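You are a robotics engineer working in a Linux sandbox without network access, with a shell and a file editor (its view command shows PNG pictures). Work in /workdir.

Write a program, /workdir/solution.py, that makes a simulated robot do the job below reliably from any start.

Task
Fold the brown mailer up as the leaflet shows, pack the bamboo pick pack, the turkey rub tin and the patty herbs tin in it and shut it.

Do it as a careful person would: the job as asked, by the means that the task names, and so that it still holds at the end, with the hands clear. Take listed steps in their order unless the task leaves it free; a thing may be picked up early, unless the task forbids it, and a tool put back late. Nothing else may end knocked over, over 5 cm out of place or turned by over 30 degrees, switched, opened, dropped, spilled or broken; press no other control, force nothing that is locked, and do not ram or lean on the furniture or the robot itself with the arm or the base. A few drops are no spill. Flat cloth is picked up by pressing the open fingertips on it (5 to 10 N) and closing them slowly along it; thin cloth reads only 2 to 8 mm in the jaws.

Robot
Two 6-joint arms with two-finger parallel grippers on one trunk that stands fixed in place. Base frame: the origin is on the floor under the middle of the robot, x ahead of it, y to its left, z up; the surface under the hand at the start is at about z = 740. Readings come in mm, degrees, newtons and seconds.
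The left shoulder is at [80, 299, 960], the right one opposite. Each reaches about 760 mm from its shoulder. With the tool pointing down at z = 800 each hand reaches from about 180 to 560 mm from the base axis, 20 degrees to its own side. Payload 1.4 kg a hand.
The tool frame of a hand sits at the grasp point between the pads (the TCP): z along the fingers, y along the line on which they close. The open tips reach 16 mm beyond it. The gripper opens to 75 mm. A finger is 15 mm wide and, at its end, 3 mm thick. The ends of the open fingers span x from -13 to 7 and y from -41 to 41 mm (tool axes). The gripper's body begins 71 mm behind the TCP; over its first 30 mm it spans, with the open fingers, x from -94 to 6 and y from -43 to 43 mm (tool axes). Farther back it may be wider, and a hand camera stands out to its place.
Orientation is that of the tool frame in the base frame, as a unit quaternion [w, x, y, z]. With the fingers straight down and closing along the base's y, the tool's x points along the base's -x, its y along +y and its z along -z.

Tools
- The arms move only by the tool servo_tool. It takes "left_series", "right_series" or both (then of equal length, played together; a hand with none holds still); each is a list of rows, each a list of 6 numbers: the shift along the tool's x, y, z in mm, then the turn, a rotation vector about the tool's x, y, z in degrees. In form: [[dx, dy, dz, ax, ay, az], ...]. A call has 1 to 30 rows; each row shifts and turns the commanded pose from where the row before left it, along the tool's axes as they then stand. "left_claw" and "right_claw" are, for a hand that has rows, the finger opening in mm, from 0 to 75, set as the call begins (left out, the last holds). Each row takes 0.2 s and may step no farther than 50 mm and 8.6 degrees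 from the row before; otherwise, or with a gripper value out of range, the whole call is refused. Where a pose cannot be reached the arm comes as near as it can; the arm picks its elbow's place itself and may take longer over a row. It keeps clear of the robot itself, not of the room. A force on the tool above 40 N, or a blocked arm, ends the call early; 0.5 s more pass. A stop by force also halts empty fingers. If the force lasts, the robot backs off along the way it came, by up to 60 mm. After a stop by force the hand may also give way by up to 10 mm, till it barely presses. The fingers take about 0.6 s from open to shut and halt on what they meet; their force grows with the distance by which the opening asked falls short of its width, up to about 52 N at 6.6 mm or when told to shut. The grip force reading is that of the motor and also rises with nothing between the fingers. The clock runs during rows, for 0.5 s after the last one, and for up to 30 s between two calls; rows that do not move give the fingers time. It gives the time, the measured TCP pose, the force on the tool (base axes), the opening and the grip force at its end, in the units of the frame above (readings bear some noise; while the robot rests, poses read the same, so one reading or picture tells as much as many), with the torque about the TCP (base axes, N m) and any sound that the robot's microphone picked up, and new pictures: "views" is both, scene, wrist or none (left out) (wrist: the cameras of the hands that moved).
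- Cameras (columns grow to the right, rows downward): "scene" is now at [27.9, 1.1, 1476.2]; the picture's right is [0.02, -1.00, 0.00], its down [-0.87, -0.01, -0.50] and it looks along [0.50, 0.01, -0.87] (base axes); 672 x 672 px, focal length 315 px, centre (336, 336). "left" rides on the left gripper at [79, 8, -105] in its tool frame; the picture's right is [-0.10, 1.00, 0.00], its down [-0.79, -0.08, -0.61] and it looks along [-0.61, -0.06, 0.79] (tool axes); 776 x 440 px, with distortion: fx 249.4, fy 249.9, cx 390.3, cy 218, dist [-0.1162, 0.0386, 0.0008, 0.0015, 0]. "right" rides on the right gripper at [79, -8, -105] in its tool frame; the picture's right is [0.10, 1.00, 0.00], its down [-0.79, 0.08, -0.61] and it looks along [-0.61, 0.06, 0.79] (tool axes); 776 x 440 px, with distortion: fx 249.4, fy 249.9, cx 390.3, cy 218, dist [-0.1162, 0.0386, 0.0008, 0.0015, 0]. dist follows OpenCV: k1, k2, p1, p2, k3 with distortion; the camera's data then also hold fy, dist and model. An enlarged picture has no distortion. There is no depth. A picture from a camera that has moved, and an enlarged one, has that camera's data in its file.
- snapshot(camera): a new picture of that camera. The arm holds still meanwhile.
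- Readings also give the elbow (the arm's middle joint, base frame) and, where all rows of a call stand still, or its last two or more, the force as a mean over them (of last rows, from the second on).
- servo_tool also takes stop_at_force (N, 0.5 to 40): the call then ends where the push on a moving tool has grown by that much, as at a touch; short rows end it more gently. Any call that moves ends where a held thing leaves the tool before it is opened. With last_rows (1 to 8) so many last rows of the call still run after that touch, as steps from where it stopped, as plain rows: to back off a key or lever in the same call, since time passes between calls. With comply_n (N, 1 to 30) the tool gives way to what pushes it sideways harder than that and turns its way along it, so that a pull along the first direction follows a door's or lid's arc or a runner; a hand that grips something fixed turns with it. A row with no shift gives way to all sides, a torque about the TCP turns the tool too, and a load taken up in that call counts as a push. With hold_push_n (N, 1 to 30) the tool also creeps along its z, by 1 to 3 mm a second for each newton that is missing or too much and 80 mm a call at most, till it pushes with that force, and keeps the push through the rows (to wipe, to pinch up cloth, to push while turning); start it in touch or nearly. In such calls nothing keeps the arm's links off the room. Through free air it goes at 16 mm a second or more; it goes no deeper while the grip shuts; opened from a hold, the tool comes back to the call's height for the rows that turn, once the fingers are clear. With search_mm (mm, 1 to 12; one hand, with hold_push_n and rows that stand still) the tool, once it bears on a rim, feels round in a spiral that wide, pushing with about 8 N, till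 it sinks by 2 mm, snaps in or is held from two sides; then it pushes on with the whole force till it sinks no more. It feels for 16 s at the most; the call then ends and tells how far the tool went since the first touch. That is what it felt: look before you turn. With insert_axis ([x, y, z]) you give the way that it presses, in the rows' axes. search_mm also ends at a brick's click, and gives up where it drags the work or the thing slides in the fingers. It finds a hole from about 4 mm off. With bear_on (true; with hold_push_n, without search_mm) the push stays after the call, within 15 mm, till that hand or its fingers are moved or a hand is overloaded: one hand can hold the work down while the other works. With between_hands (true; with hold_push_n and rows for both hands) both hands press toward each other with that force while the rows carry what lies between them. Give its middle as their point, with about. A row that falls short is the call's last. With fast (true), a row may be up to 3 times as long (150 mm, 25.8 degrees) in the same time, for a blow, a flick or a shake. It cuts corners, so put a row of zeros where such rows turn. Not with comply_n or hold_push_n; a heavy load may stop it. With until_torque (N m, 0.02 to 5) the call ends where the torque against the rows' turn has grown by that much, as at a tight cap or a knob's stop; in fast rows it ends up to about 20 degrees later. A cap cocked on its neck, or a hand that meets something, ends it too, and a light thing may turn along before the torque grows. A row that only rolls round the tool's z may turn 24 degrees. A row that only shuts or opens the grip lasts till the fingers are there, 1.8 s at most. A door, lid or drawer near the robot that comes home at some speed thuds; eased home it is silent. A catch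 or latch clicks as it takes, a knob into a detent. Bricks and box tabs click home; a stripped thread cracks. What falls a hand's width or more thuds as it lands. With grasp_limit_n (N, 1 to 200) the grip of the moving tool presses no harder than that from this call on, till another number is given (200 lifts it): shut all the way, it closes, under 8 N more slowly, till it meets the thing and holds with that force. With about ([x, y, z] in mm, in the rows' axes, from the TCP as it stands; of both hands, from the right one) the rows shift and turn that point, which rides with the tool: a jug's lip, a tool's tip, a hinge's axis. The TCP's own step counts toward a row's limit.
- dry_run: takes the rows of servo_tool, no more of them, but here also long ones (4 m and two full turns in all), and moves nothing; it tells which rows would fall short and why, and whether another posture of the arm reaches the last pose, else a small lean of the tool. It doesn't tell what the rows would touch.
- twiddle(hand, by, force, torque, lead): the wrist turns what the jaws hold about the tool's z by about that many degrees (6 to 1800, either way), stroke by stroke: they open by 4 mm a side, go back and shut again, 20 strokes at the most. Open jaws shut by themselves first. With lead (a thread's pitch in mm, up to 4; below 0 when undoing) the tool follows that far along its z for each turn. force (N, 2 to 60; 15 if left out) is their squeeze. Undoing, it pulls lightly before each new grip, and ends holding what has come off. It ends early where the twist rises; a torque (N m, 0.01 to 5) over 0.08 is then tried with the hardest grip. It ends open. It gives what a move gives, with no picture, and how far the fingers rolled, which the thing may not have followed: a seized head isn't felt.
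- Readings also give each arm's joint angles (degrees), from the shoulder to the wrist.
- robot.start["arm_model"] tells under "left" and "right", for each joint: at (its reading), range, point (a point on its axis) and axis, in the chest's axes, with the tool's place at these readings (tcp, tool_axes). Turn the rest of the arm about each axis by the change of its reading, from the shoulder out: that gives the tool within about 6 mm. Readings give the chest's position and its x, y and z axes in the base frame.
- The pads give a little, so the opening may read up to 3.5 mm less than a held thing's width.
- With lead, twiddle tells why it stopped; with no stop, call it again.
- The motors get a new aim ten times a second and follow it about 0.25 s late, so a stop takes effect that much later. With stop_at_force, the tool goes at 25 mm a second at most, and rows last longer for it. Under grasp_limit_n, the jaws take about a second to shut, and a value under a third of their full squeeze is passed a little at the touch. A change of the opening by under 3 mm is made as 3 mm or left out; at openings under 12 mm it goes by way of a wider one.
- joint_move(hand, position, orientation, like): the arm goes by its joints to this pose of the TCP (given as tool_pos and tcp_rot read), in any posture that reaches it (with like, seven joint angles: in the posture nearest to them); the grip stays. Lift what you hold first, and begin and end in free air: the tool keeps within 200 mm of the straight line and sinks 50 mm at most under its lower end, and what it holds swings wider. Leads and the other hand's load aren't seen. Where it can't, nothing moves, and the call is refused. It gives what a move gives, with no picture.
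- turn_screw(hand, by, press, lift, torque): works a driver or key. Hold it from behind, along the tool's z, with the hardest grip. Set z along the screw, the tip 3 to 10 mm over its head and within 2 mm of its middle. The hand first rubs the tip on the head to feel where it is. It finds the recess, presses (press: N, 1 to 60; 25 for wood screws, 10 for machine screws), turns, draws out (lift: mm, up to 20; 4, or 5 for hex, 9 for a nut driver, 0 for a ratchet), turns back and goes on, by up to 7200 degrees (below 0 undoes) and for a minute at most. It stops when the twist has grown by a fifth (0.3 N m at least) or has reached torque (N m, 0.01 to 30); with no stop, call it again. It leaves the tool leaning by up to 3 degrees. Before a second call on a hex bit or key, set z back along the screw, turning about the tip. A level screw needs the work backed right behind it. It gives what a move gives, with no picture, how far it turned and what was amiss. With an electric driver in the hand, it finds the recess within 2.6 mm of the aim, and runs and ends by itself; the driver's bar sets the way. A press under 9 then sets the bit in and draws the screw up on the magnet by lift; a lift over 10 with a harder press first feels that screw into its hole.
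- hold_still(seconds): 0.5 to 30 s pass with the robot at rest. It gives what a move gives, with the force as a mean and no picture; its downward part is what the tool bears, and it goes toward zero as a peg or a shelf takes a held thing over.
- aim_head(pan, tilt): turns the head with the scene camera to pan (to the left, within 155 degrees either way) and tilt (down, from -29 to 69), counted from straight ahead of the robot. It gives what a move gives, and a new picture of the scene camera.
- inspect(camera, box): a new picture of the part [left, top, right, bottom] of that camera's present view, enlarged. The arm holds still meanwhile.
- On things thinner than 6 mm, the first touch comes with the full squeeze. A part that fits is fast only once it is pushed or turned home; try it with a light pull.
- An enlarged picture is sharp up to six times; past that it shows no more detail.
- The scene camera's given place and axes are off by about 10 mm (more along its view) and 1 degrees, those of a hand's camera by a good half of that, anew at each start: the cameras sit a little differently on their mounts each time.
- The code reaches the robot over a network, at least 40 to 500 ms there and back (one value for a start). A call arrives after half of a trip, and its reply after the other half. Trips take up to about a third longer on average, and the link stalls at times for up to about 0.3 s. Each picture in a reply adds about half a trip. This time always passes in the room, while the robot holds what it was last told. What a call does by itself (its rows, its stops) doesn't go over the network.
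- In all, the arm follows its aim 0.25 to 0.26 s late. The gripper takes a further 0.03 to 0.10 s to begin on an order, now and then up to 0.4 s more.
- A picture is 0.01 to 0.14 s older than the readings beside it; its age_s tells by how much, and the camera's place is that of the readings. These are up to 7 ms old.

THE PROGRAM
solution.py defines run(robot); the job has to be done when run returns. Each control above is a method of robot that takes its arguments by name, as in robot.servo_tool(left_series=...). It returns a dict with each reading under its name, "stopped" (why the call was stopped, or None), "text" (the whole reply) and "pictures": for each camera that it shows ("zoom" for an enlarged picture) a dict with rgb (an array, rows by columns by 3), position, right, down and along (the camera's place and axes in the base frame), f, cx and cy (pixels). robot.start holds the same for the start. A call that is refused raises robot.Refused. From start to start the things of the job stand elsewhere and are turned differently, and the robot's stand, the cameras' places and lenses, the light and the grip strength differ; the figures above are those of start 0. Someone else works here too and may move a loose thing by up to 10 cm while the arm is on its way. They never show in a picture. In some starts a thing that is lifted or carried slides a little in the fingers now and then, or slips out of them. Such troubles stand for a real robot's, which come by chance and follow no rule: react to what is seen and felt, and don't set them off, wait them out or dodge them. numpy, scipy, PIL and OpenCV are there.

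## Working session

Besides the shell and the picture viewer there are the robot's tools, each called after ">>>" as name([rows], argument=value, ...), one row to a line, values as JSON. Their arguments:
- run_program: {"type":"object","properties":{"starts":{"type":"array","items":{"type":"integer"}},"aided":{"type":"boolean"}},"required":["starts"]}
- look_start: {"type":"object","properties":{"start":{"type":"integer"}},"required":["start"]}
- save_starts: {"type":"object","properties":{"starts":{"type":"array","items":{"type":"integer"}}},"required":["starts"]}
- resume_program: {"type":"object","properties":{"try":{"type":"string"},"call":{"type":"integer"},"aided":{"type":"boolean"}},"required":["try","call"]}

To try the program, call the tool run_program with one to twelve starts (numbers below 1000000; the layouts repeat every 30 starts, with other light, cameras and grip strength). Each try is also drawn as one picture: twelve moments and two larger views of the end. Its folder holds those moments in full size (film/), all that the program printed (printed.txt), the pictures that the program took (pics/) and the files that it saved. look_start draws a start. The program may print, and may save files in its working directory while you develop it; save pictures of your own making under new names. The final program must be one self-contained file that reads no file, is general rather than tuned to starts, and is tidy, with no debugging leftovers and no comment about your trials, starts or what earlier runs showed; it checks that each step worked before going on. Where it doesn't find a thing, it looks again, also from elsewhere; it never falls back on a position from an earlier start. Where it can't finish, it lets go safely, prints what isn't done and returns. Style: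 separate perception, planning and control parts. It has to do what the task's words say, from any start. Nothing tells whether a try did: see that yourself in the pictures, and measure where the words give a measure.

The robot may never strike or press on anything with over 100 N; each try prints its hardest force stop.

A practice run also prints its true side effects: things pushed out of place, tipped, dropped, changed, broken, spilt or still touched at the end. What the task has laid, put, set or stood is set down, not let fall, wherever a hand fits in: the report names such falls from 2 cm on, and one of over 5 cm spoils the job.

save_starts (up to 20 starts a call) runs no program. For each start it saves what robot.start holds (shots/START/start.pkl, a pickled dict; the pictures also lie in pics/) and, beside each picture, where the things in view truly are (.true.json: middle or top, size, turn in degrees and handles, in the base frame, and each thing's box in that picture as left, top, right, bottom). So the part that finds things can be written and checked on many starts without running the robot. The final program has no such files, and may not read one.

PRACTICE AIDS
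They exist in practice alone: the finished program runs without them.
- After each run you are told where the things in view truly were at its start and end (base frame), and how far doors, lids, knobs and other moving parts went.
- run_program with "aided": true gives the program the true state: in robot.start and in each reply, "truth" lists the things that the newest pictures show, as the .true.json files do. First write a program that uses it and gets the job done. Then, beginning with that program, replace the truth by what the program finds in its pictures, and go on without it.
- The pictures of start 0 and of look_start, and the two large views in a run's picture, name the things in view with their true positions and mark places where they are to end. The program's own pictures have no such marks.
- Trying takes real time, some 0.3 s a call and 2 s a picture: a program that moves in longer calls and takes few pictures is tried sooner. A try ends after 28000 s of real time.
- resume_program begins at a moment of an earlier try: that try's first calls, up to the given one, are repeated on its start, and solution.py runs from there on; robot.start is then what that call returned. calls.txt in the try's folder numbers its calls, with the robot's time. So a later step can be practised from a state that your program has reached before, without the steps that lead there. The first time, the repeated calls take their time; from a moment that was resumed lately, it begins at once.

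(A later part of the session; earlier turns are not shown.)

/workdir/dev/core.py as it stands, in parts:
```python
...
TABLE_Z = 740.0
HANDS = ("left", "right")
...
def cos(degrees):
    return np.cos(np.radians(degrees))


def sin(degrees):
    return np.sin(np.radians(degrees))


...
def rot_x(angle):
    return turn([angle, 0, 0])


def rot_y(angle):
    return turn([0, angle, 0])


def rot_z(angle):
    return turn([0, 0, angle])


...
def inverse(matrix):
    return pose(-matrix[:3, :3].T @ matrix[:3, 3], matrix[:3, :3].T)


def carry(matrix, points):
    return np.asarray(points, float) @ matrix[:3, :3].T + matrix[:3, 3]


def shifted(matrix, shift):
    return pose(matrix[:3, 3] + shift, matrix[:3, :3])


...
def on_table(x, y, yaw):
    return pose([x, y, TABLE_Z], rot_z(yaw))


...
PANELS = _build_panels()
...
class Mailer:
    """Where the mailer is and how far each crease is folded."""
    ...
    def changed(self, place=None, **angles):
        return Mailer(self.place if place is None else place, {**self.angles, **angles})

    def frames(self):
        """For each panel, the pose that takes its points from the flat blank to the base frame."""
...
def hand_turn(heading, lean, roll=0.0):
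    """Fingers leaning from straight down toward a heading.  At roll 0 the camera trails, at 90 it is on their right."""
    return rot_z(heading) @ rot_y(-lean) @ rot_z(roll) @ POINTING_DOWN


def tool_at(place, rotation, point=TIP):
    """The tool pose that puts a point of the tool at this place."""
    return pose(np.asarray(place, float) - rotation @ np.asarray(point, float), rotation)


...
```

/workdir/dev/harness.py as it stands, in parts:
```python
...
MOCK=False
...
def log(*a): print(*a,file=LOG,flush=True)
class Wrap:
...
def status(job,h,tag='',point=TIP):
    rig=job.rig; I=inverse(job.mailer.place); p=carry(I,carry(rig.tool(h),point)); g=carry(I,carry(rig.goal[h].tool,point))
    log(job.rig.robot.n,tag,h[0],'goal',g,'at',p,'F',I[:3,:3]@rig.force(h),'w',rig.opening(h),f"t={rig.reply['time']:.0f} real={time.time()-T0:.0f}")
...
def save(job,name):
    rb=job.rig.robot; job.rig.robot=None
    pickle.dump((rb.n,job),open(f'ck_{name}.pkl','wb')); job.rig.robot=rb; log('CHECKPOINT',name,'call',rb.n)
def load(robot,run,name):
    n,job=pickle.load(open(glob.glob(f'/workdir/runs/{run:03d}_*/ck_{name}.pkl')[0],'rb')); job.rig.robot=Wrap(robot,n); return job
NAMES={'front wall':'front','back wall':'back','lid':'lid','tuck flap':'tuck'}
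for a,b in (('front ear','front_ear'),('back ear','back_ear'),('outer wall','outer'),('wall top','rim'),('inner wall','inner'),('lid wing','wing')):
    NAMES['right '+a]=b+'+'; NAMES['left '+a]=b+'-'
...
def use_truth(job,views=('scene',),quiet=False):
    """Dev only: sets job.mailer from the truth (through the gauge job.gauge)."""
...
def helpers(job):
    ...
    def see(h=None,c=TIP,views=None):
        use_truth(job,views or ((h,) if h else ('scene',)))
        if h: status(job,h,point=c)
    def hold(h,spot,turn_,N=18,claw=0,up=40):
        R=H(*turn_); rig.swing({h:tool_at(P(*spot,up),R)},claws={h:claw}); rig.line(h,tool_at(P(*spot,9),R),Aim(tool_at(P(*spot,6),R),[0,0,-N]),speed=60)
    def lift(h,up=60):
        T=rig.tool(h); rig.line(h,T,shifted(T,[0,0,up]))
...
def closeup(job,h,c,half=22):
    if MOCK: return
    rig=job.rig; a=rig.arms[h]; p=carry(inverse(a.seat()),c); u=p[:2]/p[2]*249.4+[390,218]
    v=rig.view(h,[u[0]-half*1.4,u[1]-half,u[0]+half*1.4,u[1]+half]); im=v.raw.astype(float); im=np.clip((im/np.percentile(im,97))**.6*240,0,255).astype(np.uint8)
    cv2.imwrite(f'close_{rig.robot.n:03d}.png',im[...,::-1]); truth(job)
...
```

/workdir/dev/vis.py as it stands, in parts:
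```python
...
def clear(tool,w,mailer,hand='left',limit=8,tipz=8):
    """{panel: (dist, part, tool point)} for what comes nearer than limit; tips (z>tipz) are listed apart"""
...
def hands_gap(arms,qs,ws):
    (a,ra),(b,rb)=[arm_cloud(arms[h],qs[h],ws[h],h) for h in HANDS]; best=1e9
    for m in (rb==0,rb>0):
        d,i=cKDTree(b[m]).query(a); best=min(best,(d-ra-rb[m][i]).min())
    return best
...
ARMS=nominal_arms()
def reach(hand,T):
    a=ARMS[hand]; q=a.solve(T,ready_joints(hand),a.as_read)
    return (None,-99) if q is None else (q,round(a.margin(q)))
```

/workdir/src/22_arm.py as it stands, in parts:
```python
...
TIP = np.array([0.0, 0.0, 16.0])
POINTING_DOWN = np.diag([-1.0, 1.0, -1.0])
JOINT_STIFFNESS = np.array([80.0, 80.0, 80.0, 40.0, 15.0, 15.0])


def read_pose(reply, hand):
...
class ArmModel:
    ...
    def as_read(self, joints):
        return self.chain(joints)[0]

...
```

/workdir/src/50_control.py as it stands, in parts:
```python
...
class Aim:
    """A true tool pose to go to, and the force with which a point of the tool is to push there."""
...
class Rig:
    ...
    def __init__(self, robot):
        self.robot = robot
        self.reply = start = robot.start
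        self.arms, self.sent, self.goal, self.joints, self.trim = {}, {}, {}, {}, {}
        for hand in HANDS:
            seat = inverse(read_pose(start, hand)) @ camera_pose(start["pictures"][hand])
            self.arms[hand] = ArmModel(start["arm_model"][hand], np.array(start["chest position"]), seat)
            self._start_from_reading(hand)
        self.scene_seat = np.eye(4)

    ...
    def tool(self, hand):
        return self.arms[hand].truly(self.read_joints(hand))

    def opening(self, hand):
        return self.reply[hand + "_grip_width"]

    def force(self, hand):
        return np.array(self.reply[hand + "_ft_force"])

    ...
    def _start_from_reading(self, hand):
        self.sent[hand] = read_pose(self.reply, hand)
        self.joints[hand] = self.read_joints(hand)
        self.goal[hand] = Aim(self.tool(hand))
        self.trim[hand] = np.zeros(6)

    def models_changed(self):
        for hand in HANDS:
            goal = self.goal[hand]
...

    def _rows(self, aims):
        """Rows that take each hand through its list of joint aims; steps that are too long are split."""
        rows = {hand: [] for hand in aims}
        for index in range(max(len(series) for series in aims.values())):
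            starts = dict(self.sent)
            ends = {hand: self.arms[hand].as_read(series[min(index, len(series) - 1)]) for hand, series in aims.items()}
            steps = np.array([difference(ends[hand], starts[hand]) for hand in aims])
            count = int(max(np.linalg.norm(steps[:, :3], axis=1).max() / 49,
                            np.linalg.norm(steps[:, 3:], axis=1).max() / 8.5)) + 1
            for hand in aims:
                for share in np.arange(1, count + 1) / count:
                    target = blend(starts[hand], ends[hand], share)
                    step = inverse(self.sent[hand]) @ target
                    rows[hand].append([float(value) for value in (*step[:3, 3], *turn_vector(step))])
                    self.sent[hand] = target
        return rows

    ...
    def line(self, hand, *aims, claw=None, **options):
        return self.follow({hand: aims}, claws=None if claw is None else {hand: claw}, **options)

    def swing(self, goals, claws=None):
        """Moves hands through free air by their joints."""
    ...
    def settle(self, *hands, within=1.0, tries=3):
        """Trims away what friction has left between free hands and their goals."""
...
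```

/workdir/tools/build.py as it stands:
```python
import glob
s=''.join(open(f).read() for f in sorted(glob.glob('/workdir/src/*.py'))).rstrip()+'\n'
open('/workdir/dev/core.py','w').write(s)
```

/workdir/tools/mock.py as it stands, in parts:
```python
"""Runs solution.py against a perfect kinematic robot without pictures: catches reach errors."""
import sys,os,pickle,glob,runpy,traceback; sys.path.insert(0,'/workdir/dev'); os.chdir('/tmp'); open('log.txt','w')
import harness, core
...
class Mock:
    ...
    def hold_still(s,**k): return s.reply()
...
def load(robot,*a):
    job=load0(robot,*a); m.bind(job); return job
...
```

View /tmp/a.png

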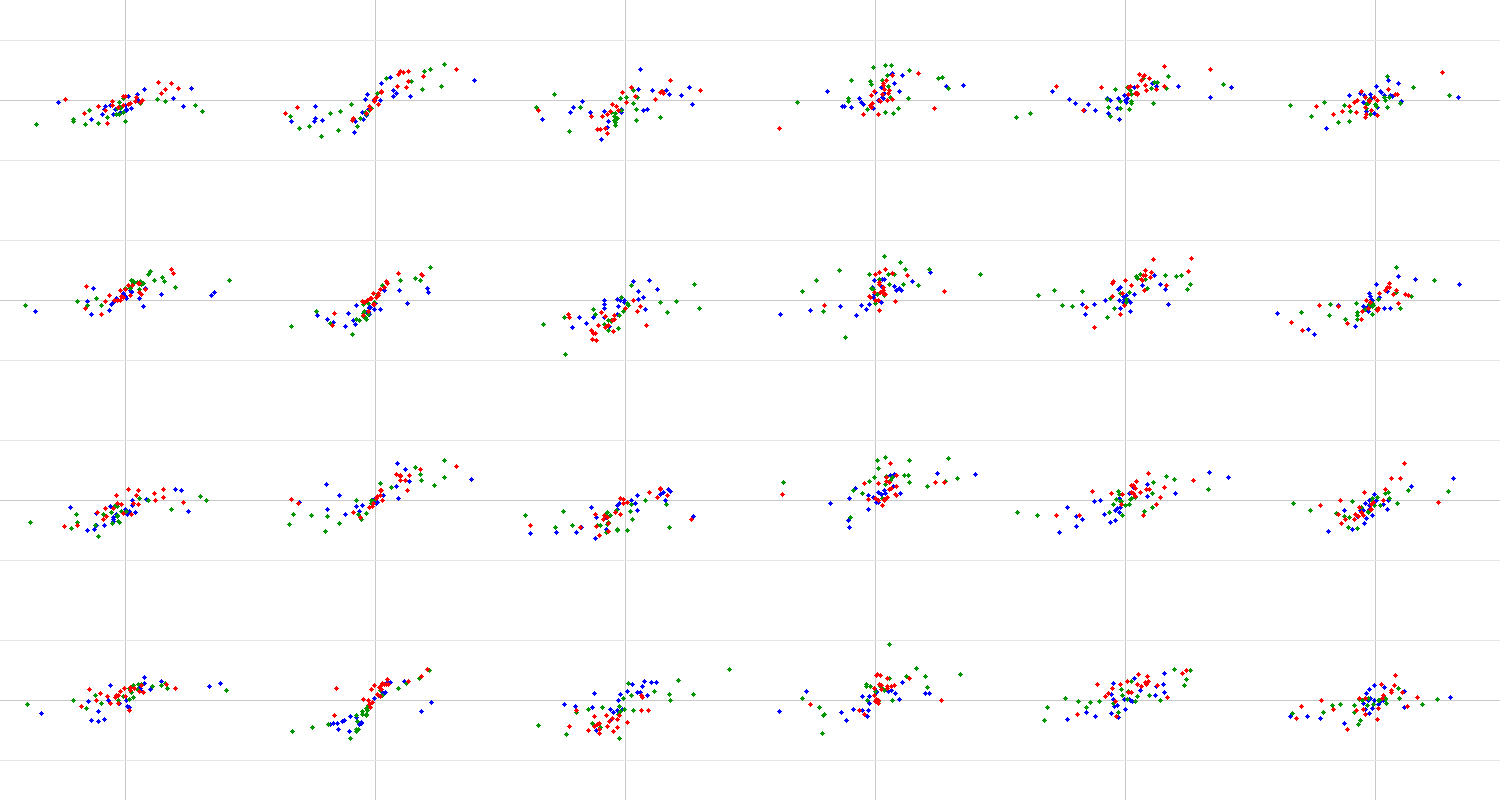

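```bash
cd /workdir; cat > /tmp/fr2.py <<'EOF'
import pickle,glob,numpy as np
np.set_printoptions(precision=2,suppress=True,linewidth=200)
for f in sorted(glob.glob('/workdir/runs/*/fr.pkl')):
    D=pickle.load(open(f,'rb'))
    for h in ('left','right'):
        d=[x for x in D if x[0]==h]; cur,nxt,bef,r1,r2,tq=[np.array([x[k] for x in d]) for k in range(2,8)]; e=nxt-r1; out=[]
        for j in range(6):
            best=None
            for w in (.2,.4,.8,1.6,3):
                s=0; S=[]
                for i in range(len(d)): s=np.clip((0 if i%22==0 else s)+(nxt[i,j]-cur[i,j])/w,-1,1); S.append(s)
                A=np.c_[np.ones(len(d)),S]; m=np.arange(len(d))%22>1; c=np.linalg.lstsq(A[m],e[m,j],rcond=None)[0]; r=(e[m,j]-A[m]@c).std()
                if best is None or r<best[0]: best=(r,w,*c,e[m,j].std())
            out.append('r%.2f w%.1f c%+.2f b%.2f s%.2f'%best)
        print(f[18:25],h[0],' | '.join(out))
        # is the error noise added at each call?
        still=np.abs(r1-bef)<.03; print('   unmoved share',still.mean(0),' moved against command',((r1-bef)*np.sign(nxt-cur)<-.05).mean(0))
EOF
python3 /tmp/fr2.py
```

```text
start14 l r0.13 w0.4 c-0.11 b0.11 s0.16 | r0.16 w0.4 c+0.00 b0.30 s0.30 | r0.17 w0.2 c-0.08 b0.18 s0.24 | r0.21 w0.2 c+0.07 b0.11 s0.23 | r0.14 w0.2 c+0.09 b0.15 s0.20 | r0.15 w0.2 c-0.02 b0.12 s0.18
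   unmoved share [0.06 0.15 0.11 0.06 0.08 0.06]  moved against command [0.05 0.03 0.08 0.06 0.11 0.09]
start14 r r0.12 w0.2 c+0.12 b0.12 s0.17 | r0.18 w0.2 c-0.03 b0.21 s0.26 | r0.21 w0.2 c-0.21 b0.13 s0.24 | r0.20 w0.2 c+0.18 b0.10 s0.22 | r0.17 w0.2 c+0.12 b0.14 s0.22 | r0.16 w0.4 c-0.05 b0.19 s0.23
   unmoved share [0.08 0.15 0.11 0.06 0.11 0.05]  moved against command [0.06 0.05 0.08 0.15 0.09 0.05]
start21 l r0.13 w0.4 c-0.21 b0.13 s0.17 | r0.16 w0.2 c+0.10 b0.25 s0.27 | r0.15 w0.4 c-0.21 b0.19 s0.23 | r0.20 w0.2 c+0.18 b0.11 s0.22 | r0.16 w0.2 c-0.03 b0.17 s0.22 | r0.17 w0.2 c-0.09 b0.14 s0.21
   unmoved share [0.06 0.17 0.03 0.08 0.08 0.11]  moved against command [0.06 0.05 0.05 0.08 0.11 0.17]
start21 r r0.13 w0.2 c+0.07 b0.11 s0.16 | r0.21 w0.4 c+0.00 b0.27 s0.30 | r0.21 w0.2 c-0.14 b0.16 s0.26 | r0.21 w0.2 c+0.11 b0.13 s0.24 | r0.17 w0.2 c+0.07 b0.13 s0.21 | r0.13 w0.4 c-0.04 b0.12 s0.17
   unmoved share [0.06 0.2  0.02 0.05 0.03 0.02]  moved against command [0.08 0.12 0.12 0.14 0.08 0.05]
```

```bash
cd /workdir
python3 - <<'EOF'
s=open('src/50_control.py').read()
s=s.replace('''            ends = {hand: self.arms[hand].as_read(series[min(index, len(series) - 1)]) for hand, series in aims.items()}
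''','''            ends = {hand: self._with_lead(hand, series[min(index, len(series) - 1)]) for hand, series in aims.items()}
''')
s=s.replace('''    def _rows(self, aims):''','''    def _with_lead(self, hand, joints):
        """The pose to send for a joint aim: each joint is led a little, to get over its friction."""
        last, lead = self.leads[hand]
        lead = np.clip(lead + 0.5 * (joints - last), -FRICTION_LEAD, FRICTION_LEAD)
        self.leads[hand] = joints, lead
        return self.arms[hand].as_read(joints + lead)

    def _rows(self, aims):''')
s=s.replace("self.arms, self.sent, self.goal, self.joints, self.trim = {}, {}, {}, {}, {}","self.arms, self.sent, self.goal, self.joints, self.trim, self.leads = {}, {}, {}, {}, {}, {}")
s=s.replace('''        self.trim[hand] = np.zeros(6)

    def models''','''        self.trim[hand] = np.zeros(6)
        self.leads[hand] = self.joints[hand], np.zeros(6)

    def models''')
s=s.replace('''    def opening(self, hand):''','''    def point(self, hand, point=TIP):
        return carry(self.tool(hand), point)

    def opening(self, hand):''')
open('src/50_control.py','w').write(s)
s=open('src/22_arm.py').read()
s=s.replace("40.0, 15.0, 15.0])\n","40.0, 15.0, 15.0])\nFRICTION_LEAD = np.array([0.12, 0.26, 0.17, 0.11, 0.15, 0.14])\n")
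open('src/22_arm.py','w').write(s)
s=open('dev/harness.py').read()
s=s.replace("job.rig.robot=Wrap(robot,n); return job","job.rig.robot=Wrap(robot,n)\n    if not hasattr(job.rig,'leads'): job.rig.leads={h:(job.rig.joints[h],np.zeros(6)) for h in HANDS}\n    return job")
s=s.replace('''rig.line(h,tool_at(P(*spot,9),R),Aim(tool_at(P(*spot,6),R),[0,0,-N]),speed=60)''','''rig.line(h,tool_at(P(*spot,2),R),speed=60); rig.line(h,Aim(rig.tool(h),[0,0,-N]),speed=80)''')
s+='''
def pry(job,h,name,edge,inward,Rf,n,t,angles,extra={},pics=False):
    """edge: flat point; inward: flat unit vector; Rf(angle): hand rotation in the mailer frame."""
    rig=job.rig; M=job.mailer.place; inward=np.array([*inward,0.]); along=np.cross([0,0,1],inward); edge=np.array([*edge,1.])
    R0=Rf(0); s=-np.sign(R0[:,1]@inward); c=np.array([6 if R0[2,0]<-.05 else (-6 if R0[2,0]>.05 else 0),s*15,17])
    frame=lambda a:job.mailer.changed(**{**extra,name:a}).frames()[name if name[:5]!='outer' else 'inner'+name[5]]
    def A(a,shift=(0,0,0),force=(0,0,0)): F=frame(a); return Aim(tool_at(carry(F,edge+shift),M[:3,:3]@Rf(a),c),F[:3,:3]@np.array(force,float),c)
    Z=np.array([0,0,1.])
    rig.swing({h:A(0,-8*inward+30*Z).tool},claws={h:30}); rig.line(h,A(0,-8*inward+6*Z),speed=60); rig.settle(h,within=2)
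    rig.line(h,A(0,-7*inward-3*Z),A(0,3*inward-3*Z),speed=30); status(job,h,'slid',c)
    side=lambda:along*(carry(inverse(M),rig.point(h,c))-edge)@along*1 if 0 else along*((carry(inverse(M),rig.point(h,c))-edge)@along)
    rig.line(h,A(0,side()+3*inward,n*inward-4*Z),speed=40); status(job,h,'engaged',c)
    if pics: closeup(job,h,c)
    for group in angles:
        sd=side(); rig.line(h,*[A(a,sd+3*inward,n*inward+min(a/22,1)*t*Z) for a in group],speed=50); use_truth(job,(h,)); status(job,h,'',c)
    a=angles[-1][-1]; sd=side()
    rig.line(h,A(a-20,sd+3*inward,n*inward*.7),A(a-20,sd-14*inward),speed=60); use_truth(job,(h,)); status(job,h,'off',c)
'''
open('dev/harness.py','w').write(s)
EOF
python3 tools/build.py
cat > solution.py <<'EOF'
import sys; sys.path.insert(0,'/workdir/dev')
from harness import *
@quiet
def run(robot):
    job=load(robot,16,'centred'); rig,P,H,see,hold,lift=helpers(job)
    hold('right',(40,165),(130,38,0),22); see()
    pry(job,'left','wing-',(-141.8,184),(1,0),lambda a:rot_y(-10)@rot_x(27)@rot_z(90)@POINTING_DOWN,7,2.8,((0,10,20),(30,42)),dict(back=0,lid=0))
    rig.line('left',shifted(rig.tool('left'),[0,20,40]),claw=0); lift('right'); hold('right',(30,-25),(110,40,90),20); see()
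    save(job,'wing')
    c=np.array([0,0,-4.])
    def L(b,x=-88,z=-9,f=3):
        F=job.mailer.changed(back=b,lid=min(b/3,8)).frames()['lid']
        R=H(np.interp(b,[0,40,90,115],[15,0,-25,-35]),np.interp(b,[0,40,115],[56,52,40]),90)
        return Aim(tool_at(carry(F,[x,175,z]),R,c),F[:3,2]*f,c)
    rig.swing({'left':L(0,-180,45,0).tool}); rig.line('left',L(0,-175,16,0),L(0,-145,15,0),speed=60); see('left',c)
    rig.line('left',L(4,-125,18,2),L(10,-105,10,3),L(16,-95,-2,3),speed=40); see('left',c)
    for bs in ((28,40),(55,70),(85,100),(113,)):
        rig.line('left',*[L(b) for b in bs],speed=80); see('left',c,('scene',))
    rig.line('left',L(100,f=0),L(80,-100,f=0),L(80,-170,f=0)); see('left',c,('scene',))
    save(job,'back')
EOF
python3 tools/mock.py
```

```text
MOCK FAIL ['solution.py:18', 'core.py:726', 'core.py:717'] Trouble("the left hand can't reach [562.  95. 821.]")
```

```bash
cd /workdir; sed -i 's/np.interp(b,\[0,40,90,115\],\[15,0,-25,-35\])/np.interp(b,[0,40,70,90,115],[22,18,0,-14,-30])/' solution.py; python3 tools/mock.py
```

```text
mock ok 47 s
```

>>> resume_program(try="016_start14", call=86, aided=true)

```text
start 14: the program ran to its end; ended at 178 s after 27 calls; force stops 0; side effects: kit is still touched; picture: runs/022_start14/film.png
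truly, at the start (base frame, mm): brown mailer middle [439.0, 76.0, 741.0], turned -91.0 degrees; bamboo pick pack middle [556.0, -266.0, 749.0], turned -41.0 degrees; brown mailer inside top [443.0, 76.0, 743.0], turned -91.0 degrees; turkey rub tin middle [604.0, 272.0, 750.0], turned 77.0 degrees; patty herbs tin middle [692.0, 356.0, 750.0], turned 65.0 degrees; brown mailer right front ear middle [350.0, -42.0, 741.0], turned to -0.0 degrees (shut 90.0, open 0.0); brown mailer left inner wall middle [444.0, 275.0, 741.0], turned to 0.0 degrees (shut 90.0, open 0.0); brown mailer left front ear middle [356.0, 198.0, 741.0], turned to -0.0 degrees (shut 90.0, open 0.0); brown mailer left wall top middle [443.0, 241.0, 741.0], turned to 0.0 degrees (shut 90.0, open 0.0); brown mailer right inner wall middle [434.0, -123.0, 741.0], turned to 0.0 degrees (shut 90.0, open 0.0); brown mailer right wall top middle [435.0, -89.0, 741.0], turned to 0.0 degrees (shut 90.0, open 0.0); brown mailer left outer wall middle [443.0, 206.0, 741.0], turned to -0.0 degrees (shut 90.0, open 0.0); brown mailer right outer wall middle [436.0, -54.0, 741.0], turned to -0.0 degrees (shut 90.0, open 0.0); brown mailer front wall middle [352.0, 78.0, 741.0], turned to -0.0 degrees (shut 90.0, open 0.0); brown mailer left back ear middle [529.0, 194.0, 741.0], turned to 0.0 degrees (shut 90.0, open 0.0); brown mailer right back ear middle [523.0, -46.0, 741.0], turned to 0.0 degrees (shut 90.0, open 0.0)
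truly, at the end (base frame, mm): brown mailer middle [450.0, -4.0, 741.0], turned -98.0 degrees; brown mailer inside top [454.0, -4.0, 743.0], turned -98.0 degrees; turkey rub tin middle [608.0, 262.0, 750.0], turned 77.0 degrees; patty herbs tin middle [692.0, 356.0, 750.0], turned 65.0 degrees; brown mailer front wall middle [363.0, 8.0, 742.0], turned to 0.1 degrees (shut 90.0, open 0.0); brown mailer left lid wing middle [637.0, 78.0, 755.0], turned to 36.2 degrees (shut 90.0, open 0.0); brown mailer left back ear middle [552.0, 104.0, 742.0], turned to 0.0 degrees (shut 90.0, open 0.0); brown mailer right front ear middle [348.0, -111.0, 742.0], turned to 0.0 degrees (shut 90.0, open 0.0); brown mailer right outer wall middle [432.0, -133.0, 742.0], turned to 0.0 degrees (shut 90.0, open 0.0); brown mailer lid middle [623.0, -27.0, 742.0], turned to 0.1 degrees (shut 90.0, open 0.0); brown mailer back wall middle [537.0, -15.0, 741.0], turned to -0.0 degrees (shut 90.0, open 0.0); brown mailer right back ear middle [520.0, -134.0, 742.0], turned to 0.0 degrees (shut 90.0, open 0.0); brown mailer left outer wall middle [467.0, 125.0, 742.0], turned to 0.0 degrees (shut 90.0, open 0.0); brown mailer left front ear middle [380.0, 127.0, 742.0], turned to 0.0 degrees (shut 90.0, open 0.0); brown mailer left wall top middle [472.0, 160.0, 742.0], turned to 0.0 degrees (shut 90.0, open 0.0); brown mailer tuck flap middle [705.0, -38.0, 742.0], turned to 0.1 degrees (shut 90.0, open 0.0)
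truly, parts that move: brown mailer right front ear turns from 90 (shut) to 0 (open) degrees: -0 at the start, -0 to -0 on the way, 0 at the end; brown mailer left inner wall turns from 90 (shut) to 0 (open) degrees: 0 at the start, 0 to 0 on the way, 0 at the end; brown mailer left front ear turns from 90 (shut) to 0 (open) degrees: -0 at the start, -0 to -0 on the way, 0 at the end; brown mailer left wall top turns from 90 (shut) to 0 (open) degrees: 0 at the start, 0 to 0 on the way, 0 at the end; brown mailer right inner wall turns from 90 (shut) to 0 (open) degrees: 0 at the start, 0 to 0 on the way, 0 at the end; brown mailer right wall top turns from 90 (shut) to 0 (open) degrees: 0 at the start, 0 to 0 on the way, 0 at the end; brown mailer left outer wall turns from 90 (shut) to 0 (open) degrees: -0 at the start, -0 to -0 on the way, 0 at the end; brown mailer right outer wall turns from 90 (shut) to 0 (open) degrees: -0 at the start, -0 to 0.1 on the way, 0 at the end
```

```bash
cd /workdir; d=runs/$(ls runs | tail -1); cat $d/log.txt
```

```text
   T 90 [424.8   2.4] -86.7 z 742.0 tilt 0 
93 slid l goal [-138.8  184.    -2. ] at [-144.3  183.7    1.8] F [-1.6 -2.4  1. ] w 30.0 t=153 real=15
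94 engaged l goal [-138.8  183.7    1. ] at [-135.7  183.7    1.1] F [-5.2 -0.3  7.3] w 30.5 t=154 real=17
   T 96 [424.8   2.4] -86.7 z 742.0 tilt 0 wing-=13
96  l goal [-135.8  183.7   18.7] at [-134.1  184.6   16.5] F [-5.7  2.8 -1.5] w 30.5 t=156 real=20
   T 98 [424.8   2.4] -86.7 z 742.0 tilt 0 wing-=27
98  l goal [-125.8  184.6   35.8] at [-129.4  183.7   27.6] F [-5.8  0.2  1.5] w 30.5 t=158 real=24
   T 100 [424.8   2.4] -86.7 z 742.0 tilt 0 wing-=10
100 off l goal [-151.   183.7   26.8] at [-152.5  182.4   21.9] F [ 0.7  1.6 -0.6] w 30.0 t=160 real=27
   T 106 [426.2   2.9] -86.6 z 741.0 tilt 0 wing-=10
CHECKPOINT wing call 106
   T 109 [426.8   2.4] -87.5 z 741.0 tilt 0 wing-=11
109  l goal [-148.3  172.1   15. ] at [-155.7  177.2   19. ] F [-3.6  0.4  2.4] w 0.0 t=173 real=45
   T 111 [432.4  -4.7] -93.6 z 741.0 tilt 0 wing-=49 lid=2 back=4
111  l goal [-119.3  152.9   35.8] at [-127.2  163.    46.9] F [-1.8 -0.1 -0.9] w 0.0 t=176 real=52
   T 113 [436.   -9.3] -98.2 z 741.0 tilt 0 wing-=36
113  l goal [-103.8  137.9   76.3] at [-102.4  134.5   77.9] F [ 0.2 -4.9  0.6] w 0.0 t=178 real=57
EXC ['solution.py:18', 'core.py:726', 'core.py:717'] Trouble("the left hand can't reach [574.  57. 835.]")
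```

```bash
cd /workdir
cat > /tmp/d2.py <<'EOF'
import sys,itertools; sys.path.insert(0,'/workdir/dev')
from vis import *
M=on_table(420,0,-90); MR=M[:3,:3]
def st(b,w): return Mailer(M,{'back':b,'lid':min(b/3,8),'wing-':w})
def grip(b,w,skew,depth=30):
    F=st(b,w).frames()['wing-']; z=F[:3,:3]@[cos(skew),sin(skew),0]; y=-F[:3,2]; R=np.c_[np.cross(y,z),y,z]
    return tool_at(carry(F,[-141.8+depth,182,1.5]),R,(0,0,16))
path=[(0,42,22),(15,42,12),(30,40,2),(45,35,-10),(60,28,-20),(75,20,-30),(90,10,-38),(105,3,-42),(117,0,-42)]
Ls=[]
for b,w,k in path:
    T=grip(b,w,k); q,m=reach('left',T); d=MR.T@T[:3,2]; Ls.append(q)
    print(b,m,None if q is None else q.round(),'head %.0f lean %.0f'%(np.degrees(np.arctan2(d[1],d[0])),np.degrees(np.arccos(-d[2]))),{k:v[:2] for k,v in clear(T,6,st(b,w),limit=10).items() if 'wing-' not in k})
res=[]
for x,y,hd,ln in itertools.product((20,45),(-35,-20),(90,100,115,130),(35,40,45)):
    T=tool_at(carry(M,[x,y,3]),MR@hand_turn(hd,ln,0),(6,0,16)); q,m=reach('right',T)
    if m<8: continue
    cl=[(v[0],k) for b,w,_ in path[-3:] for k,v in clear(T,75,st(b,w),'right',limit=40).items() if k[:3] in('bac','lid','tuc','win','tab')]
    g=min(hands_gap(ARMS,{'left':l,'right':q},{'left':6,'right':75}) for l in Ls[-3:] if l is not None)
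    res.append((min([c for c in cl if c[1]!='table']+[(40,'')]),round(g),m,x,y,hd,ln,[c for c in cl if c[1]=='table'][:1]))
for r in sorted(res)[::-1][:8]: print(r)
EOF
python3 /tmp/d2.py | sed 's/np.float64//g;s/np.str_//g'
```

```text
0 48 [ 6. 65. 70.  9. 50. 30.] head 29 lean 52 {}
15 46 [ 6. 55. 83. -0. 48. 20.] head 30 lean 57 {}
30 43 [ 6. 47. 93. -6. 45.  9.] head 29 lean 61 {}
45 38 [ 7. 42. 95.  1. 40. -6.] head 23 lean 61 {}
60 36 [  7.  36. 100.   6.  38. -23.] head 19 lean 61 {}
75 38 [  9.  29. 105.  12.  40. -41.] head 16 lean 58 {}
90 42 [ 11.  22. 114.  12.  44. -59.] head 16 lean 54 {}
105 45 [ 15.  13. 130.  -2.  50. -68.] head 22 lean 53 {}
117 30 [ 17.   9. 145. -21.  54. -72.] head 27 lean 57 {}
(((-0.7), 'lid'), 92, 56, 45, -35, 90, 35, [((9.6), 'table')])
(((-0.7), 'lid'), 68, 61, 20, -35, 90, 35, [((9.6), 'table')])
(((-1.3), 'lid'), 92, 59, 45, -20, 90, 35, [((9.6), 'table')])
(((-1.3), 'lid'), 67, 64, 20, -20, 90, 35, [((9.6), 'table')])
(((-1.4), 'lid'), 103, 39, 45, -35, 115, 45, [((8.7), 'table')])
(((-1.4), 'lid'), 95, 48, 45, -35, 90, 45, [((8.7), 'table')])
(((-1.4), 'lid'), 93, 52, 45, -35, 90, 40, [((9.1), 'table')])
(((-1.4), 'lid'), 93, 50, 45, -20, 90, 45, [((8.7), 'table')])
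```

```bash
cd /workdir; python3 - <<'EOF'
s=open('dev/harness.py').read()
s=s[:s.index('def pry(job')]+'''class Flap:
    """name: crease; edge: flat point; inward: flat unit vector; R: hand rotation in the mailer frame."""
    def __init__(s,job,h,name,edge,inward,R,panel=None,w=30):
        s.job,s.h,s.name,s.w=job,h,name,w; s.inward=np.array([*inward,0.]); s.along=np.cross([0,0,1],s.inward); s.edge=np.array([*edge,1.]); s.R=R; s.panel=panel or name
        k=-np.sign(R[:,1]@s.inward); s.c=np.array([6 if R[2,0]<-.05 else (-6 if R[2,0]>.05 else 0),k*w/2,17]); s.r=(PANELS[name].pivot-s.edge)@s.inward
        s.ramp=np.degrees(np.arcsin(R[:,2]@s.inward/np.hypot(R[:,2]@s.inward,R[2,2])))
    def frame(s,a): return s.job.mailer.changed(**{s.name:a}).frames()[s.panel]
    def A(s,a,i=0,z=0,side=0,n=0,t=0,R=None):
        F=s.frame(a); return Aim(tool_at(carry(F,s.edge+i*s.inward+[0,0,z]+side*s.along),s.job.mailer.place[:3,:3]@(s.R if R is None else R),s.c),F[:3,:3]@(n*s.inward+[0,0,t]),s.c)
    def where(s):
        p=carry(inverse(s.frame(0)),s.job.rig.point(s.h,s.c))-s.edge; return np.array([p@s.inward,p[2],p@s.along])
    def pry(s,n,ty,goal):
        job,h,A=s.job,s.h,s.A; rig=job.rig
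        rig.swing({h:A(0,-8,30).tool},claws={h:s.w}); rig.line(h,A(0,-8,6),speed=60); rig.settle(h,within=2)
        rig.line(h,A(0,-7,-3),A(0,3,-3),speed=30); side=s.where()[2]
        rig.line(h,A(0,3,0,side,n,-4),speed=40); w0=s.where(); log('  engaged',w0); a=0; t=0
        for i in range(9):
            rig.line(h,A(a+10,w0[0],w0[1],s.where()[2],n,t+ty*min((a+10)/20,1)),speed=50)
            d=s.where()-w0; new=np.degrees(np.arctan2(d[1],s.r-d[0])); short=s.r-np.hypot(d[1],s.r-d[0])
            log(f'  a={new:.0f} short={short:.1f} t={t:.1f} side={d[2]:.1f}',job.mailer.place[:3,:3].T@rig.force(h))
            if short>10: log('  SLIP'); break
            t+=np.clip((a+10-new)*.08,-.5,.7); a=max(new,0)
            if a>=goal: break
        use_truth(job,(h,)); side=s.where()[2]
        rig.line(h,A(max(a-15,0),w0[0],0,side,n*.7),A(max(a-15,0),-14,0,side),speed=60); use_truth(job,(h,))
    def B(s,a,deep=10,back=0,t=0):
        phi=max(0,90-s.ramp-a); aim=s.A(a,deep*cos(phi),-1-deep*sin(phi),0,t*.3*sin(phi),t)
        aim.tool=shifted(aim.tool,-back*s.job.mailer.place[:3,:3]@s.inward); aim.tool[2,3]+=max(0,TABLE_Z+1-carry(aim.tool,s.c)[2]); return aim
    def push(s,ty,goal,steps=3,spring=22):
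        job,h,B=s.job,s.h,s.B; rig=job.rig; a0=job.mailer.angles[s.name]
        rig.line(h,B(a0,back=22),B(a0,back=12),claw=s.w,speed=60); rig.line(h,B(a0,back=-3),speed=40); status(job,h,'met',s.c)
        for g in np.array_split(np.linspace(a0,goal,10)[1:],steps):
            rig.line(h,*[B(a,t=ty*min((a-a0)/spring,1)) for a in g],speed=50); use_truth(job,(h,)); status(job,h,'',s.c)
        rig.line(h,B(goal-spring/2,t=ty/2),B(goal-spring),B(goal-spring,back=18),speed=60); use_truth(job,(h,))
'''
open('dev/harness.py','w').write(s)
EOF
cat > solution.py <<'EOF'
import sys; sys.path.insert(0,'/workdir/dev')
from harness import *
@quiet
def run(robot):
    job=load(robot,16,'centred'); rig,P,H,see,hold,lift=helpers(job)
    hold('right',(40,165),(130,38,0),22); see()
    f=Flap(job,'left','wing-',(-141.8,184),(1,0),rot_y(-14)@rot_x(27)@rot_z(90)@POINTING_DOWN)
    f.pry(5.5,2.4,33)
    if MOCK: job.mailer.angles['wing-']=15
    f.push(2.4,62,2,17)
    rig.line('left',shifted(rig.tool('left'),[0,20,40]),claw=24); lift('right'); hold('right',(30,-25),(110,40,90),22); see()
    save(job,'wing')
    def G(b,w,skew,depth=32,f=0):
        F=job.mailer.changed(**{'back':b,'lid':min(b/3,8),'wing-':w}).frames(); W=F['wing-']; z=W[:3,:3]@[cos(skew),sin(skew),0]; y=-W[:3,2]
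        return Aim(tool_at(carry(W,[-141.8+depth,182,1.5]),np.c_[np.cross(y,z),y,z]),F['lid'][:3,2]*f)
    w=job.mailer.angles['wing-'] if not MOCK else 42
    rig.swing({'left':G(0,w,20,-25).tool}); rig.line('left',G(0,w,20,-5)); rig.settle('left',within=2); rig.line('left',G(0,w,20),speed=50); see('left')
    rig.line('left',G(0,w,20),claw=0,grasp_limit_n=25,wait=4); see('left')
    path=[(15,42,12),(30,40,2),(45,35,-10),(60,28,-20),(75,20,-30),(90,10,-38),(105,3,-42),(113,0,-42)]
    for i in range(0,8,2):
        rig.line('left',*[G(*p,f=2.5) for p in path[i:i+2]],speed=80); see('left',views=('scene',))
    rig.line('left',G(100,3,-42,f=1),G(88,5,-40)); rig.line('left',G(88,5,-40),claw=24,wait=2); rig.line('left',shifted(rig.tool('left'),-70*rig.tool('left')[:3,2])); see('left',views=('scene',))
    save(job,'back')
EOF
python3 tools/mock.py
```

```text
mock ok 55 s
```

>>> resume_program(try="016_start14", call=86, aided=true)

```text
start 14: the program ran to its end; ended at 200 s after 49 calls; force stops 0; side effects: kit is still touched; picture: runs/023_start14/film.png
truly, at the start (base frame, mm): brown mailer middle [439.0, 76.0, 741.0], turned -91.0 degrees; bamboo pick pack middle [556.0, -266.0, 749.0], turned -41.0 degrees; brown mailer inside top [443.0, 76.0, 743.0], turned -91.0 degrees; turkey rub tin middle [604.0, 272.0, 750.0], turned 77.0 degrees; patty herbs tin middle [692.0, 356.0, 750.0], turned 65.0 degrees; brown mailer right front ear middle [350.0, -42.0, 741.0], turned to -0.0 degrees (shut 90.0, open 0.0); brown mailer left inner wall middle [444.0, 275.0, 741.0], turned to 0.0 degrees (shut 90.0, open 0.0); brown mailer left front ear middle [356.0, 198.0, 741.0], turned to -0.0 degrees (shut 90.0, open 0.0); brown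 mailer left wall top middle [443.0, 241.0, 741.0], turned to 0.0 degrees (shut 90.0, open 0.0); brown mailer right inner wall middle [434.0, -123.0, 741.0], turned to 0.0 degrees (shut 90.0, open 0.0); brown mailer right wall top middle [435.0, -89.0, 741.0], turned to 0.0 degrees (shut 90.0, open 0.0); brown mailer left outer wall middle [443.0, 206.0, 741.0], turned to -0.0 degrees (shut 90.0, open 0.0); brown mailer right outer wall middle [436.0, -54.0, 741.0], turned to -0.0 degrees (shut 90.0, open 0.0); brown mailer front wall middle [352.0, 78.0, 741.0], turned to -0.0 degrees (shut 90.0, open 0.0); brown mailer left back ear middle [529.0, 194.0, 741.0], turned to 0.0 degrees (shut 90.0, open 0.0); brown mailer right back ear middle [523.0, -46.0, 741.0], turned to 0.0 degrees (shut 90.0, open 0.0)
truly, at the end (base frame, mm): brown mailer middle [441.0, 9.0, 741.0], turned -86.0 degrees; brown mailer inside top [445.0, 9.0, 743.0], turned -86.0 degrees; turkey rub tin middle [604.0, 272.0, 750.0], turned 77.0 degrees; patty herbs tin middle [692.0, 356.0, 750.0], turned 65.0 degrees; brown mailer front wall middle [353.0, 3.0, 742.0], turned to 0.0 degrees (shut 90.0, open 0.0); brown mailer right front ear middle [362.0, -117.0, 742.0], turned to 0.0 degrees (shut 90.0, open 0.0); brown mailer right outer wall middle [449.0, -121.0, 741.0], turned to 0.0 degrees (shut 90.0, open 0.0); brown mailer back wall middle [517.0, 14.0, 766.0], turned to 51.4 degrees (shut 90.0, open 0.0); brown mailer left lid wing middle [556.0, 126.0, 839.0], turned to 20.2 degrees (shut 90.0, open 0.0); brown mailer right wall top middle [452.0, -156.0, 742.0], turned to 0.0 degrees (shut 90.0, open 0.0); brown mailer right back ear middle [524.0, -106.0, 765.0], turned to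 0.0 degrees (shut 90.0, open 0.0); brown mailer left front ear middle [346.0, 122.0, 742.0], turned to 0.0 degrees (shut 90.0, open 0.0); brown mailer left back ear middle [508.0, 133.0, 765.0], turned to 0.1 degrees (shut 90.0, open 0.0); brown mailer left outer wall middle [432.0, 138.0, 741.0], turned to 0.0 degrees (shut 90.0, open 0.0); brown mailer right inner wall middle [454.0, -190.0, 742.0], turned to 0.0 degrees (shut 90.0, open 0.0); brown mailer left wall top middle [429.0, 173.0, 742.0], turned to 0.0 degrees (shut 90.0, open 0.0)
truly, parts that move: brown mailer right front ear turns from 90 (shut) to 0 (open) degrees: -0 at the start, -0 to -0 on the way, 0 at the end; brown mailer left inner wall turns from 90 (shut) to 0 (open) degrees: 0 at the start, 0 to 0 on the way, 0 at the end; brown mailer left front ear turns from 90 (shut) to 0 (open) degrees: -0 at the start, -0 to -0 on the way, 0 at the end; brown mailer left wall top turns from 90 (shut) to 0 (open) degrees: 0 at the start, 0 to 0 on the way, 0 at the end; brown mailer right inner wall turns from 90 (shut) to 0 (open) degrees: 0 at the start, 0 to 0 on the way, 0 at the end; brown mailer right wall top turns from 90 (shut) to 0 (open) degrees: 0 at the start, 0 to 0 on the way, 0 at the end; brown mailer left outer wall turns from 90 (shut) to 0 (open) degrees: -0 at the start, -0 to -0 on the way, 0 at the end; brown mailer right outer wall turns from 90 (shut) to 0 (open) degrees: -0 at the start, -0 to -0 on the way, 0 at the end
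```

```bash
cd /workdir; d=runs/$(ls runs | tail -1); cat $d/log.txt
```

```text
   T 90 [424.8   2.4] -86.7 z 742.0 tilt 0 
  engaged [5.2 1.2 0.2]
  a=5 short=0.3 t=0.0 side=0.2 [-5.8 -1.3 -1.5]
  a=13 short=-0.1 t=0.4 side=0.5 [-5.1  1.  -0.1]
  a=21 short=0.2 t=0.5 side=0.0 [-5.8 -2.  -0.2]
  a=25 short=-0.1 t=0.7 side=0.2 [-5.1  0.3 -0.2]
  a=31 short=-0.2 t=1.2 side=0.1 [-5.4 -0.5  0.6]
  a=35 short=0.1 t=1.5 side=-0.2 [-6.3 -1.   1. ]
   T 101 [425.1   2.4] -86.5 z 742.0 tilt 0 wing-=34
   T 103 [425.1   2.4] -86.5 z 742.0 tilt 0 wing-=14
105 met l goal [-135.1  184.     3.8] at [-136.6  185.5    5.6] F [0.4 1.3 0.6] w 30.0 t=164 real=31
   T 107 [425.1   2.4] -86.5 z 742.0 tilt 0 wing-=35
107  l goal [-127.1  184.    26.4] at [-127.5  185.6   26.7] F [-1.6 -0.2 -1.4] w 30.0 t=166 real=34
   T 109 [425.1   2.4] -86.5 z 742.0 tilt 0 wing-=57
109  l goal [-111.6  184.    39.5] at [-113.7  184.5   40.7] F [-3.4 -4.6 -0.7] w 30.0 t=168 real=37
   T 111 [425.1   2.4] -86.5 z 742.0 tilt 0 wing-=26
   T 117 [426.4   3.3] -86.5 z 741.0 tilt 0 wing-=26
CHECKPOINT wing call 117
   T 121 [426.5   3.3] -86.6 z 741.0 tilt 0 wing-=26
121  l goal [-107.8  181.7   11.4] at [-108.5  184.7   17. ] F [-0.1  1.2 -0.1] w 24.0 t=184 real=56
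   T 123 [426.5   3.3] -86.6 z 741.0 tilt 0 wing-=25
123  l goal [-107.5  182.    11.4] at [-107.7  183.7   13.1] F [-0.9  1.9  0.5] w 2.4 t=186 real=60
   T 125 [426.5   3.3] -86.6 z 741.0 tilt 0 wing-=41 lid=7 back=28
125  l goal [-104.5  151.3   83.1] at [-106.1  153.9   80.4] F [-0.4 -0.2 -1.5] w 2.4 t=188 real=64
   T 127 [426.6   3.3] -86.7 z 741.0 tilt 0 wing-=29 back=57 lid=8
127  l goal [-107.3  101.2  118.1] at [-109.   101.2  114.5] F [-0.9  4.  -2.1] w 2.4 t=191 real=68
   T 129 [426.8   3.1] -86.8 z 741.0 tilt 0 wing-=12 back=89 lid=8
129  l goal [-109.8   43.4  125.9] at [-115.1   42.9  119.9] F [-2.8  2.4  0.2] w 2.4 t=193 real=72
   T 131 [426.8   3.1] -86.8 z 741.0 tilt 0 wing-=2 back=115 lid=6
131  l goal [-109.8   -0.4  113.2] at [-116.3   -0.9  106. ] F [-1.7  3.  -1.6] w 2.4 t=195 real=76
   T 135 [426.8   3.1] -86.8 z 741.0 tilt 0 back=51 wing-=20
135  l goal [-167.7   40.1  169.5] at [-166.6   39.5  167.4] F [-1.   3.6 -0.3] w 24.3 t=199 real=84
CHECKPOINT back call 135
```

```bash
cd /workdir
cp solution.py dev/exp_back.py
cat > solution.py <<'EOF'
import sys; sys.path.insert(0,'/workdir/dev')
from harness import *
@quiet
def run(robot):
    job=load(robot,23,'back'); rig,P,H,see,hold,lift=helpers(job)
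    lift('right'); hold('right',(75,25),(150,40,90),22); see()
    f=Flap(job,'left','front',(-45,-119.4),(0,1),hand_turn(90,16,90))
    f.pry(8,4.5,30)
    if MOCK: job.mailer.angles['front']=15
    save(job,'pried')
    def go(a0,a1,t=4): rig.line('left',*[f.B(a,t=t) for a in np.linspace(a0,a1,int(abs(a1-a0)//12)+2)[1:]],speed=60); use_truth(job,('left',)); status(job,'left','',f.c)
    def off(a0,a1): rig.line('left',*[f.B(a,t=t) for a,t in zip(np.linspace(a0,a1,7)[1:],(3,3,2,2,1,0))],f.B(a1,back=15),speed=60); log('released'); use_truth(job,('left',))
    a=job.mailer.angles['front']; rig.line('left',f.B(a,back=22),f.B(a,back=12),f.B(a,back=-3),speed=50)
    go(a,50); go(50,90); off(90,35)
    go(35,90); off(90,35)
    go(35,90); rig.robot.hold_still(seconds=30); off(90,35); rig.robot.hold_still(seconds=20); use_truth(job,('left',))
    go(35,120); go(120,150); off(150,60)
    go(60,150); go(150,178,6); off(178,70)
    save(job,'front')
EOF
python3 tools/mock.py
```

```text
MOCK FAIL ['solution.py:6', 'core.py:735'] Trouble("the right hand can't reach [451. -80. 792.]")
```

```bash
cd /workdir; cat > /tmp/d3.py <<'EOF'
import sys,itertools; sys.path.insert(0,'/workdir/dev')
from vis import *
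M=on_table(425,0,-87); MR=M[:3,:3]
st=Mailer(M,{'back':51,'wing-':20})
for hd,ln,rl,w in ((150,35,0,75),(170,35,0,75),(150,40,-90,0),(130,40,90,0),(170,40,-60,0)):
    T=tool_at(carry(M,[75,25 if w==0 else 5,3]),MR@hand_turn(hd,ln,rl)); q,m=reach('right',T)
    L=[reach('left',tool_at(carry(M,p),MR@hand_turn(90,16,90),(0,15,17))) for p in ([-45,-119,0],[-45,-56,60],[-45,-5,8])]
    print(hd,ln,rl,m,[l[1] for l in L],[round(hands_gap(ARMS,{'left':l[0],'right':q},{'left':30,'right':w})) for l in L if l[0] is not None and q is not None],{k:v[:2] for k,v in clear(T,w,st,'right',limit=20).items() if k[:3] in('bac','lid','win')})
print([reach('left',tool_at(carry(M,p),MR@hand_turn(90,16,-90),(0,15,17)))[1] for p in ([-45,-119,0],[-45,-56,60],[-45,-5,8])])
EOF
python3 /tmp/d3.py | sed 's/np.float64//g;s/np.str_//g'
```

```text
150 35 0 59 [-21, -13, -8] [66, 31, 1] {'back': ((17.5), ('f-')), 'back@tip': ((13.5), ('f-')), 'back_ear+': ((17.6), ('f-')), 'back_ear+@tip': ((15.2), ('f-'))}
170 35 0 58 [-21, -13, -8] [75, 25, 1] {'back': ((11.1), ('f-')), 'back@tip': ((10.2), ('f-')), 'back_ear+': ((12.4), ('f-')), 'back_ear+@tip': ((12.9), ('f-'))}
150 40 -90 59 [-21, -13, -8] [48, 66, 50] {}
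130 40 90 20 [-21, -13, -8] [39, 7, 2] {}
170 40 -60 52 [-21, -13, -8] [130, 104, 53] {'back_ear+': ((18.6), ('f-')), 'wing+': ((3.4), ('rail'))}
[60, 54, 60]
```

```bash
cd /workdir; sed -i "s/hold('right',(75,25),(150,40,90),22)/hold('right',(80,22),(160,42,-70),24)/; s/(-45,-119.4),(0,1),hand_turn(90,16,90)/(-40,-119.4),(0,1),rot_y(-20)@hand_turn(90,16,-90)/" solution.py; python3 tools/mock.py
```

```text
mock ok 60 s
```

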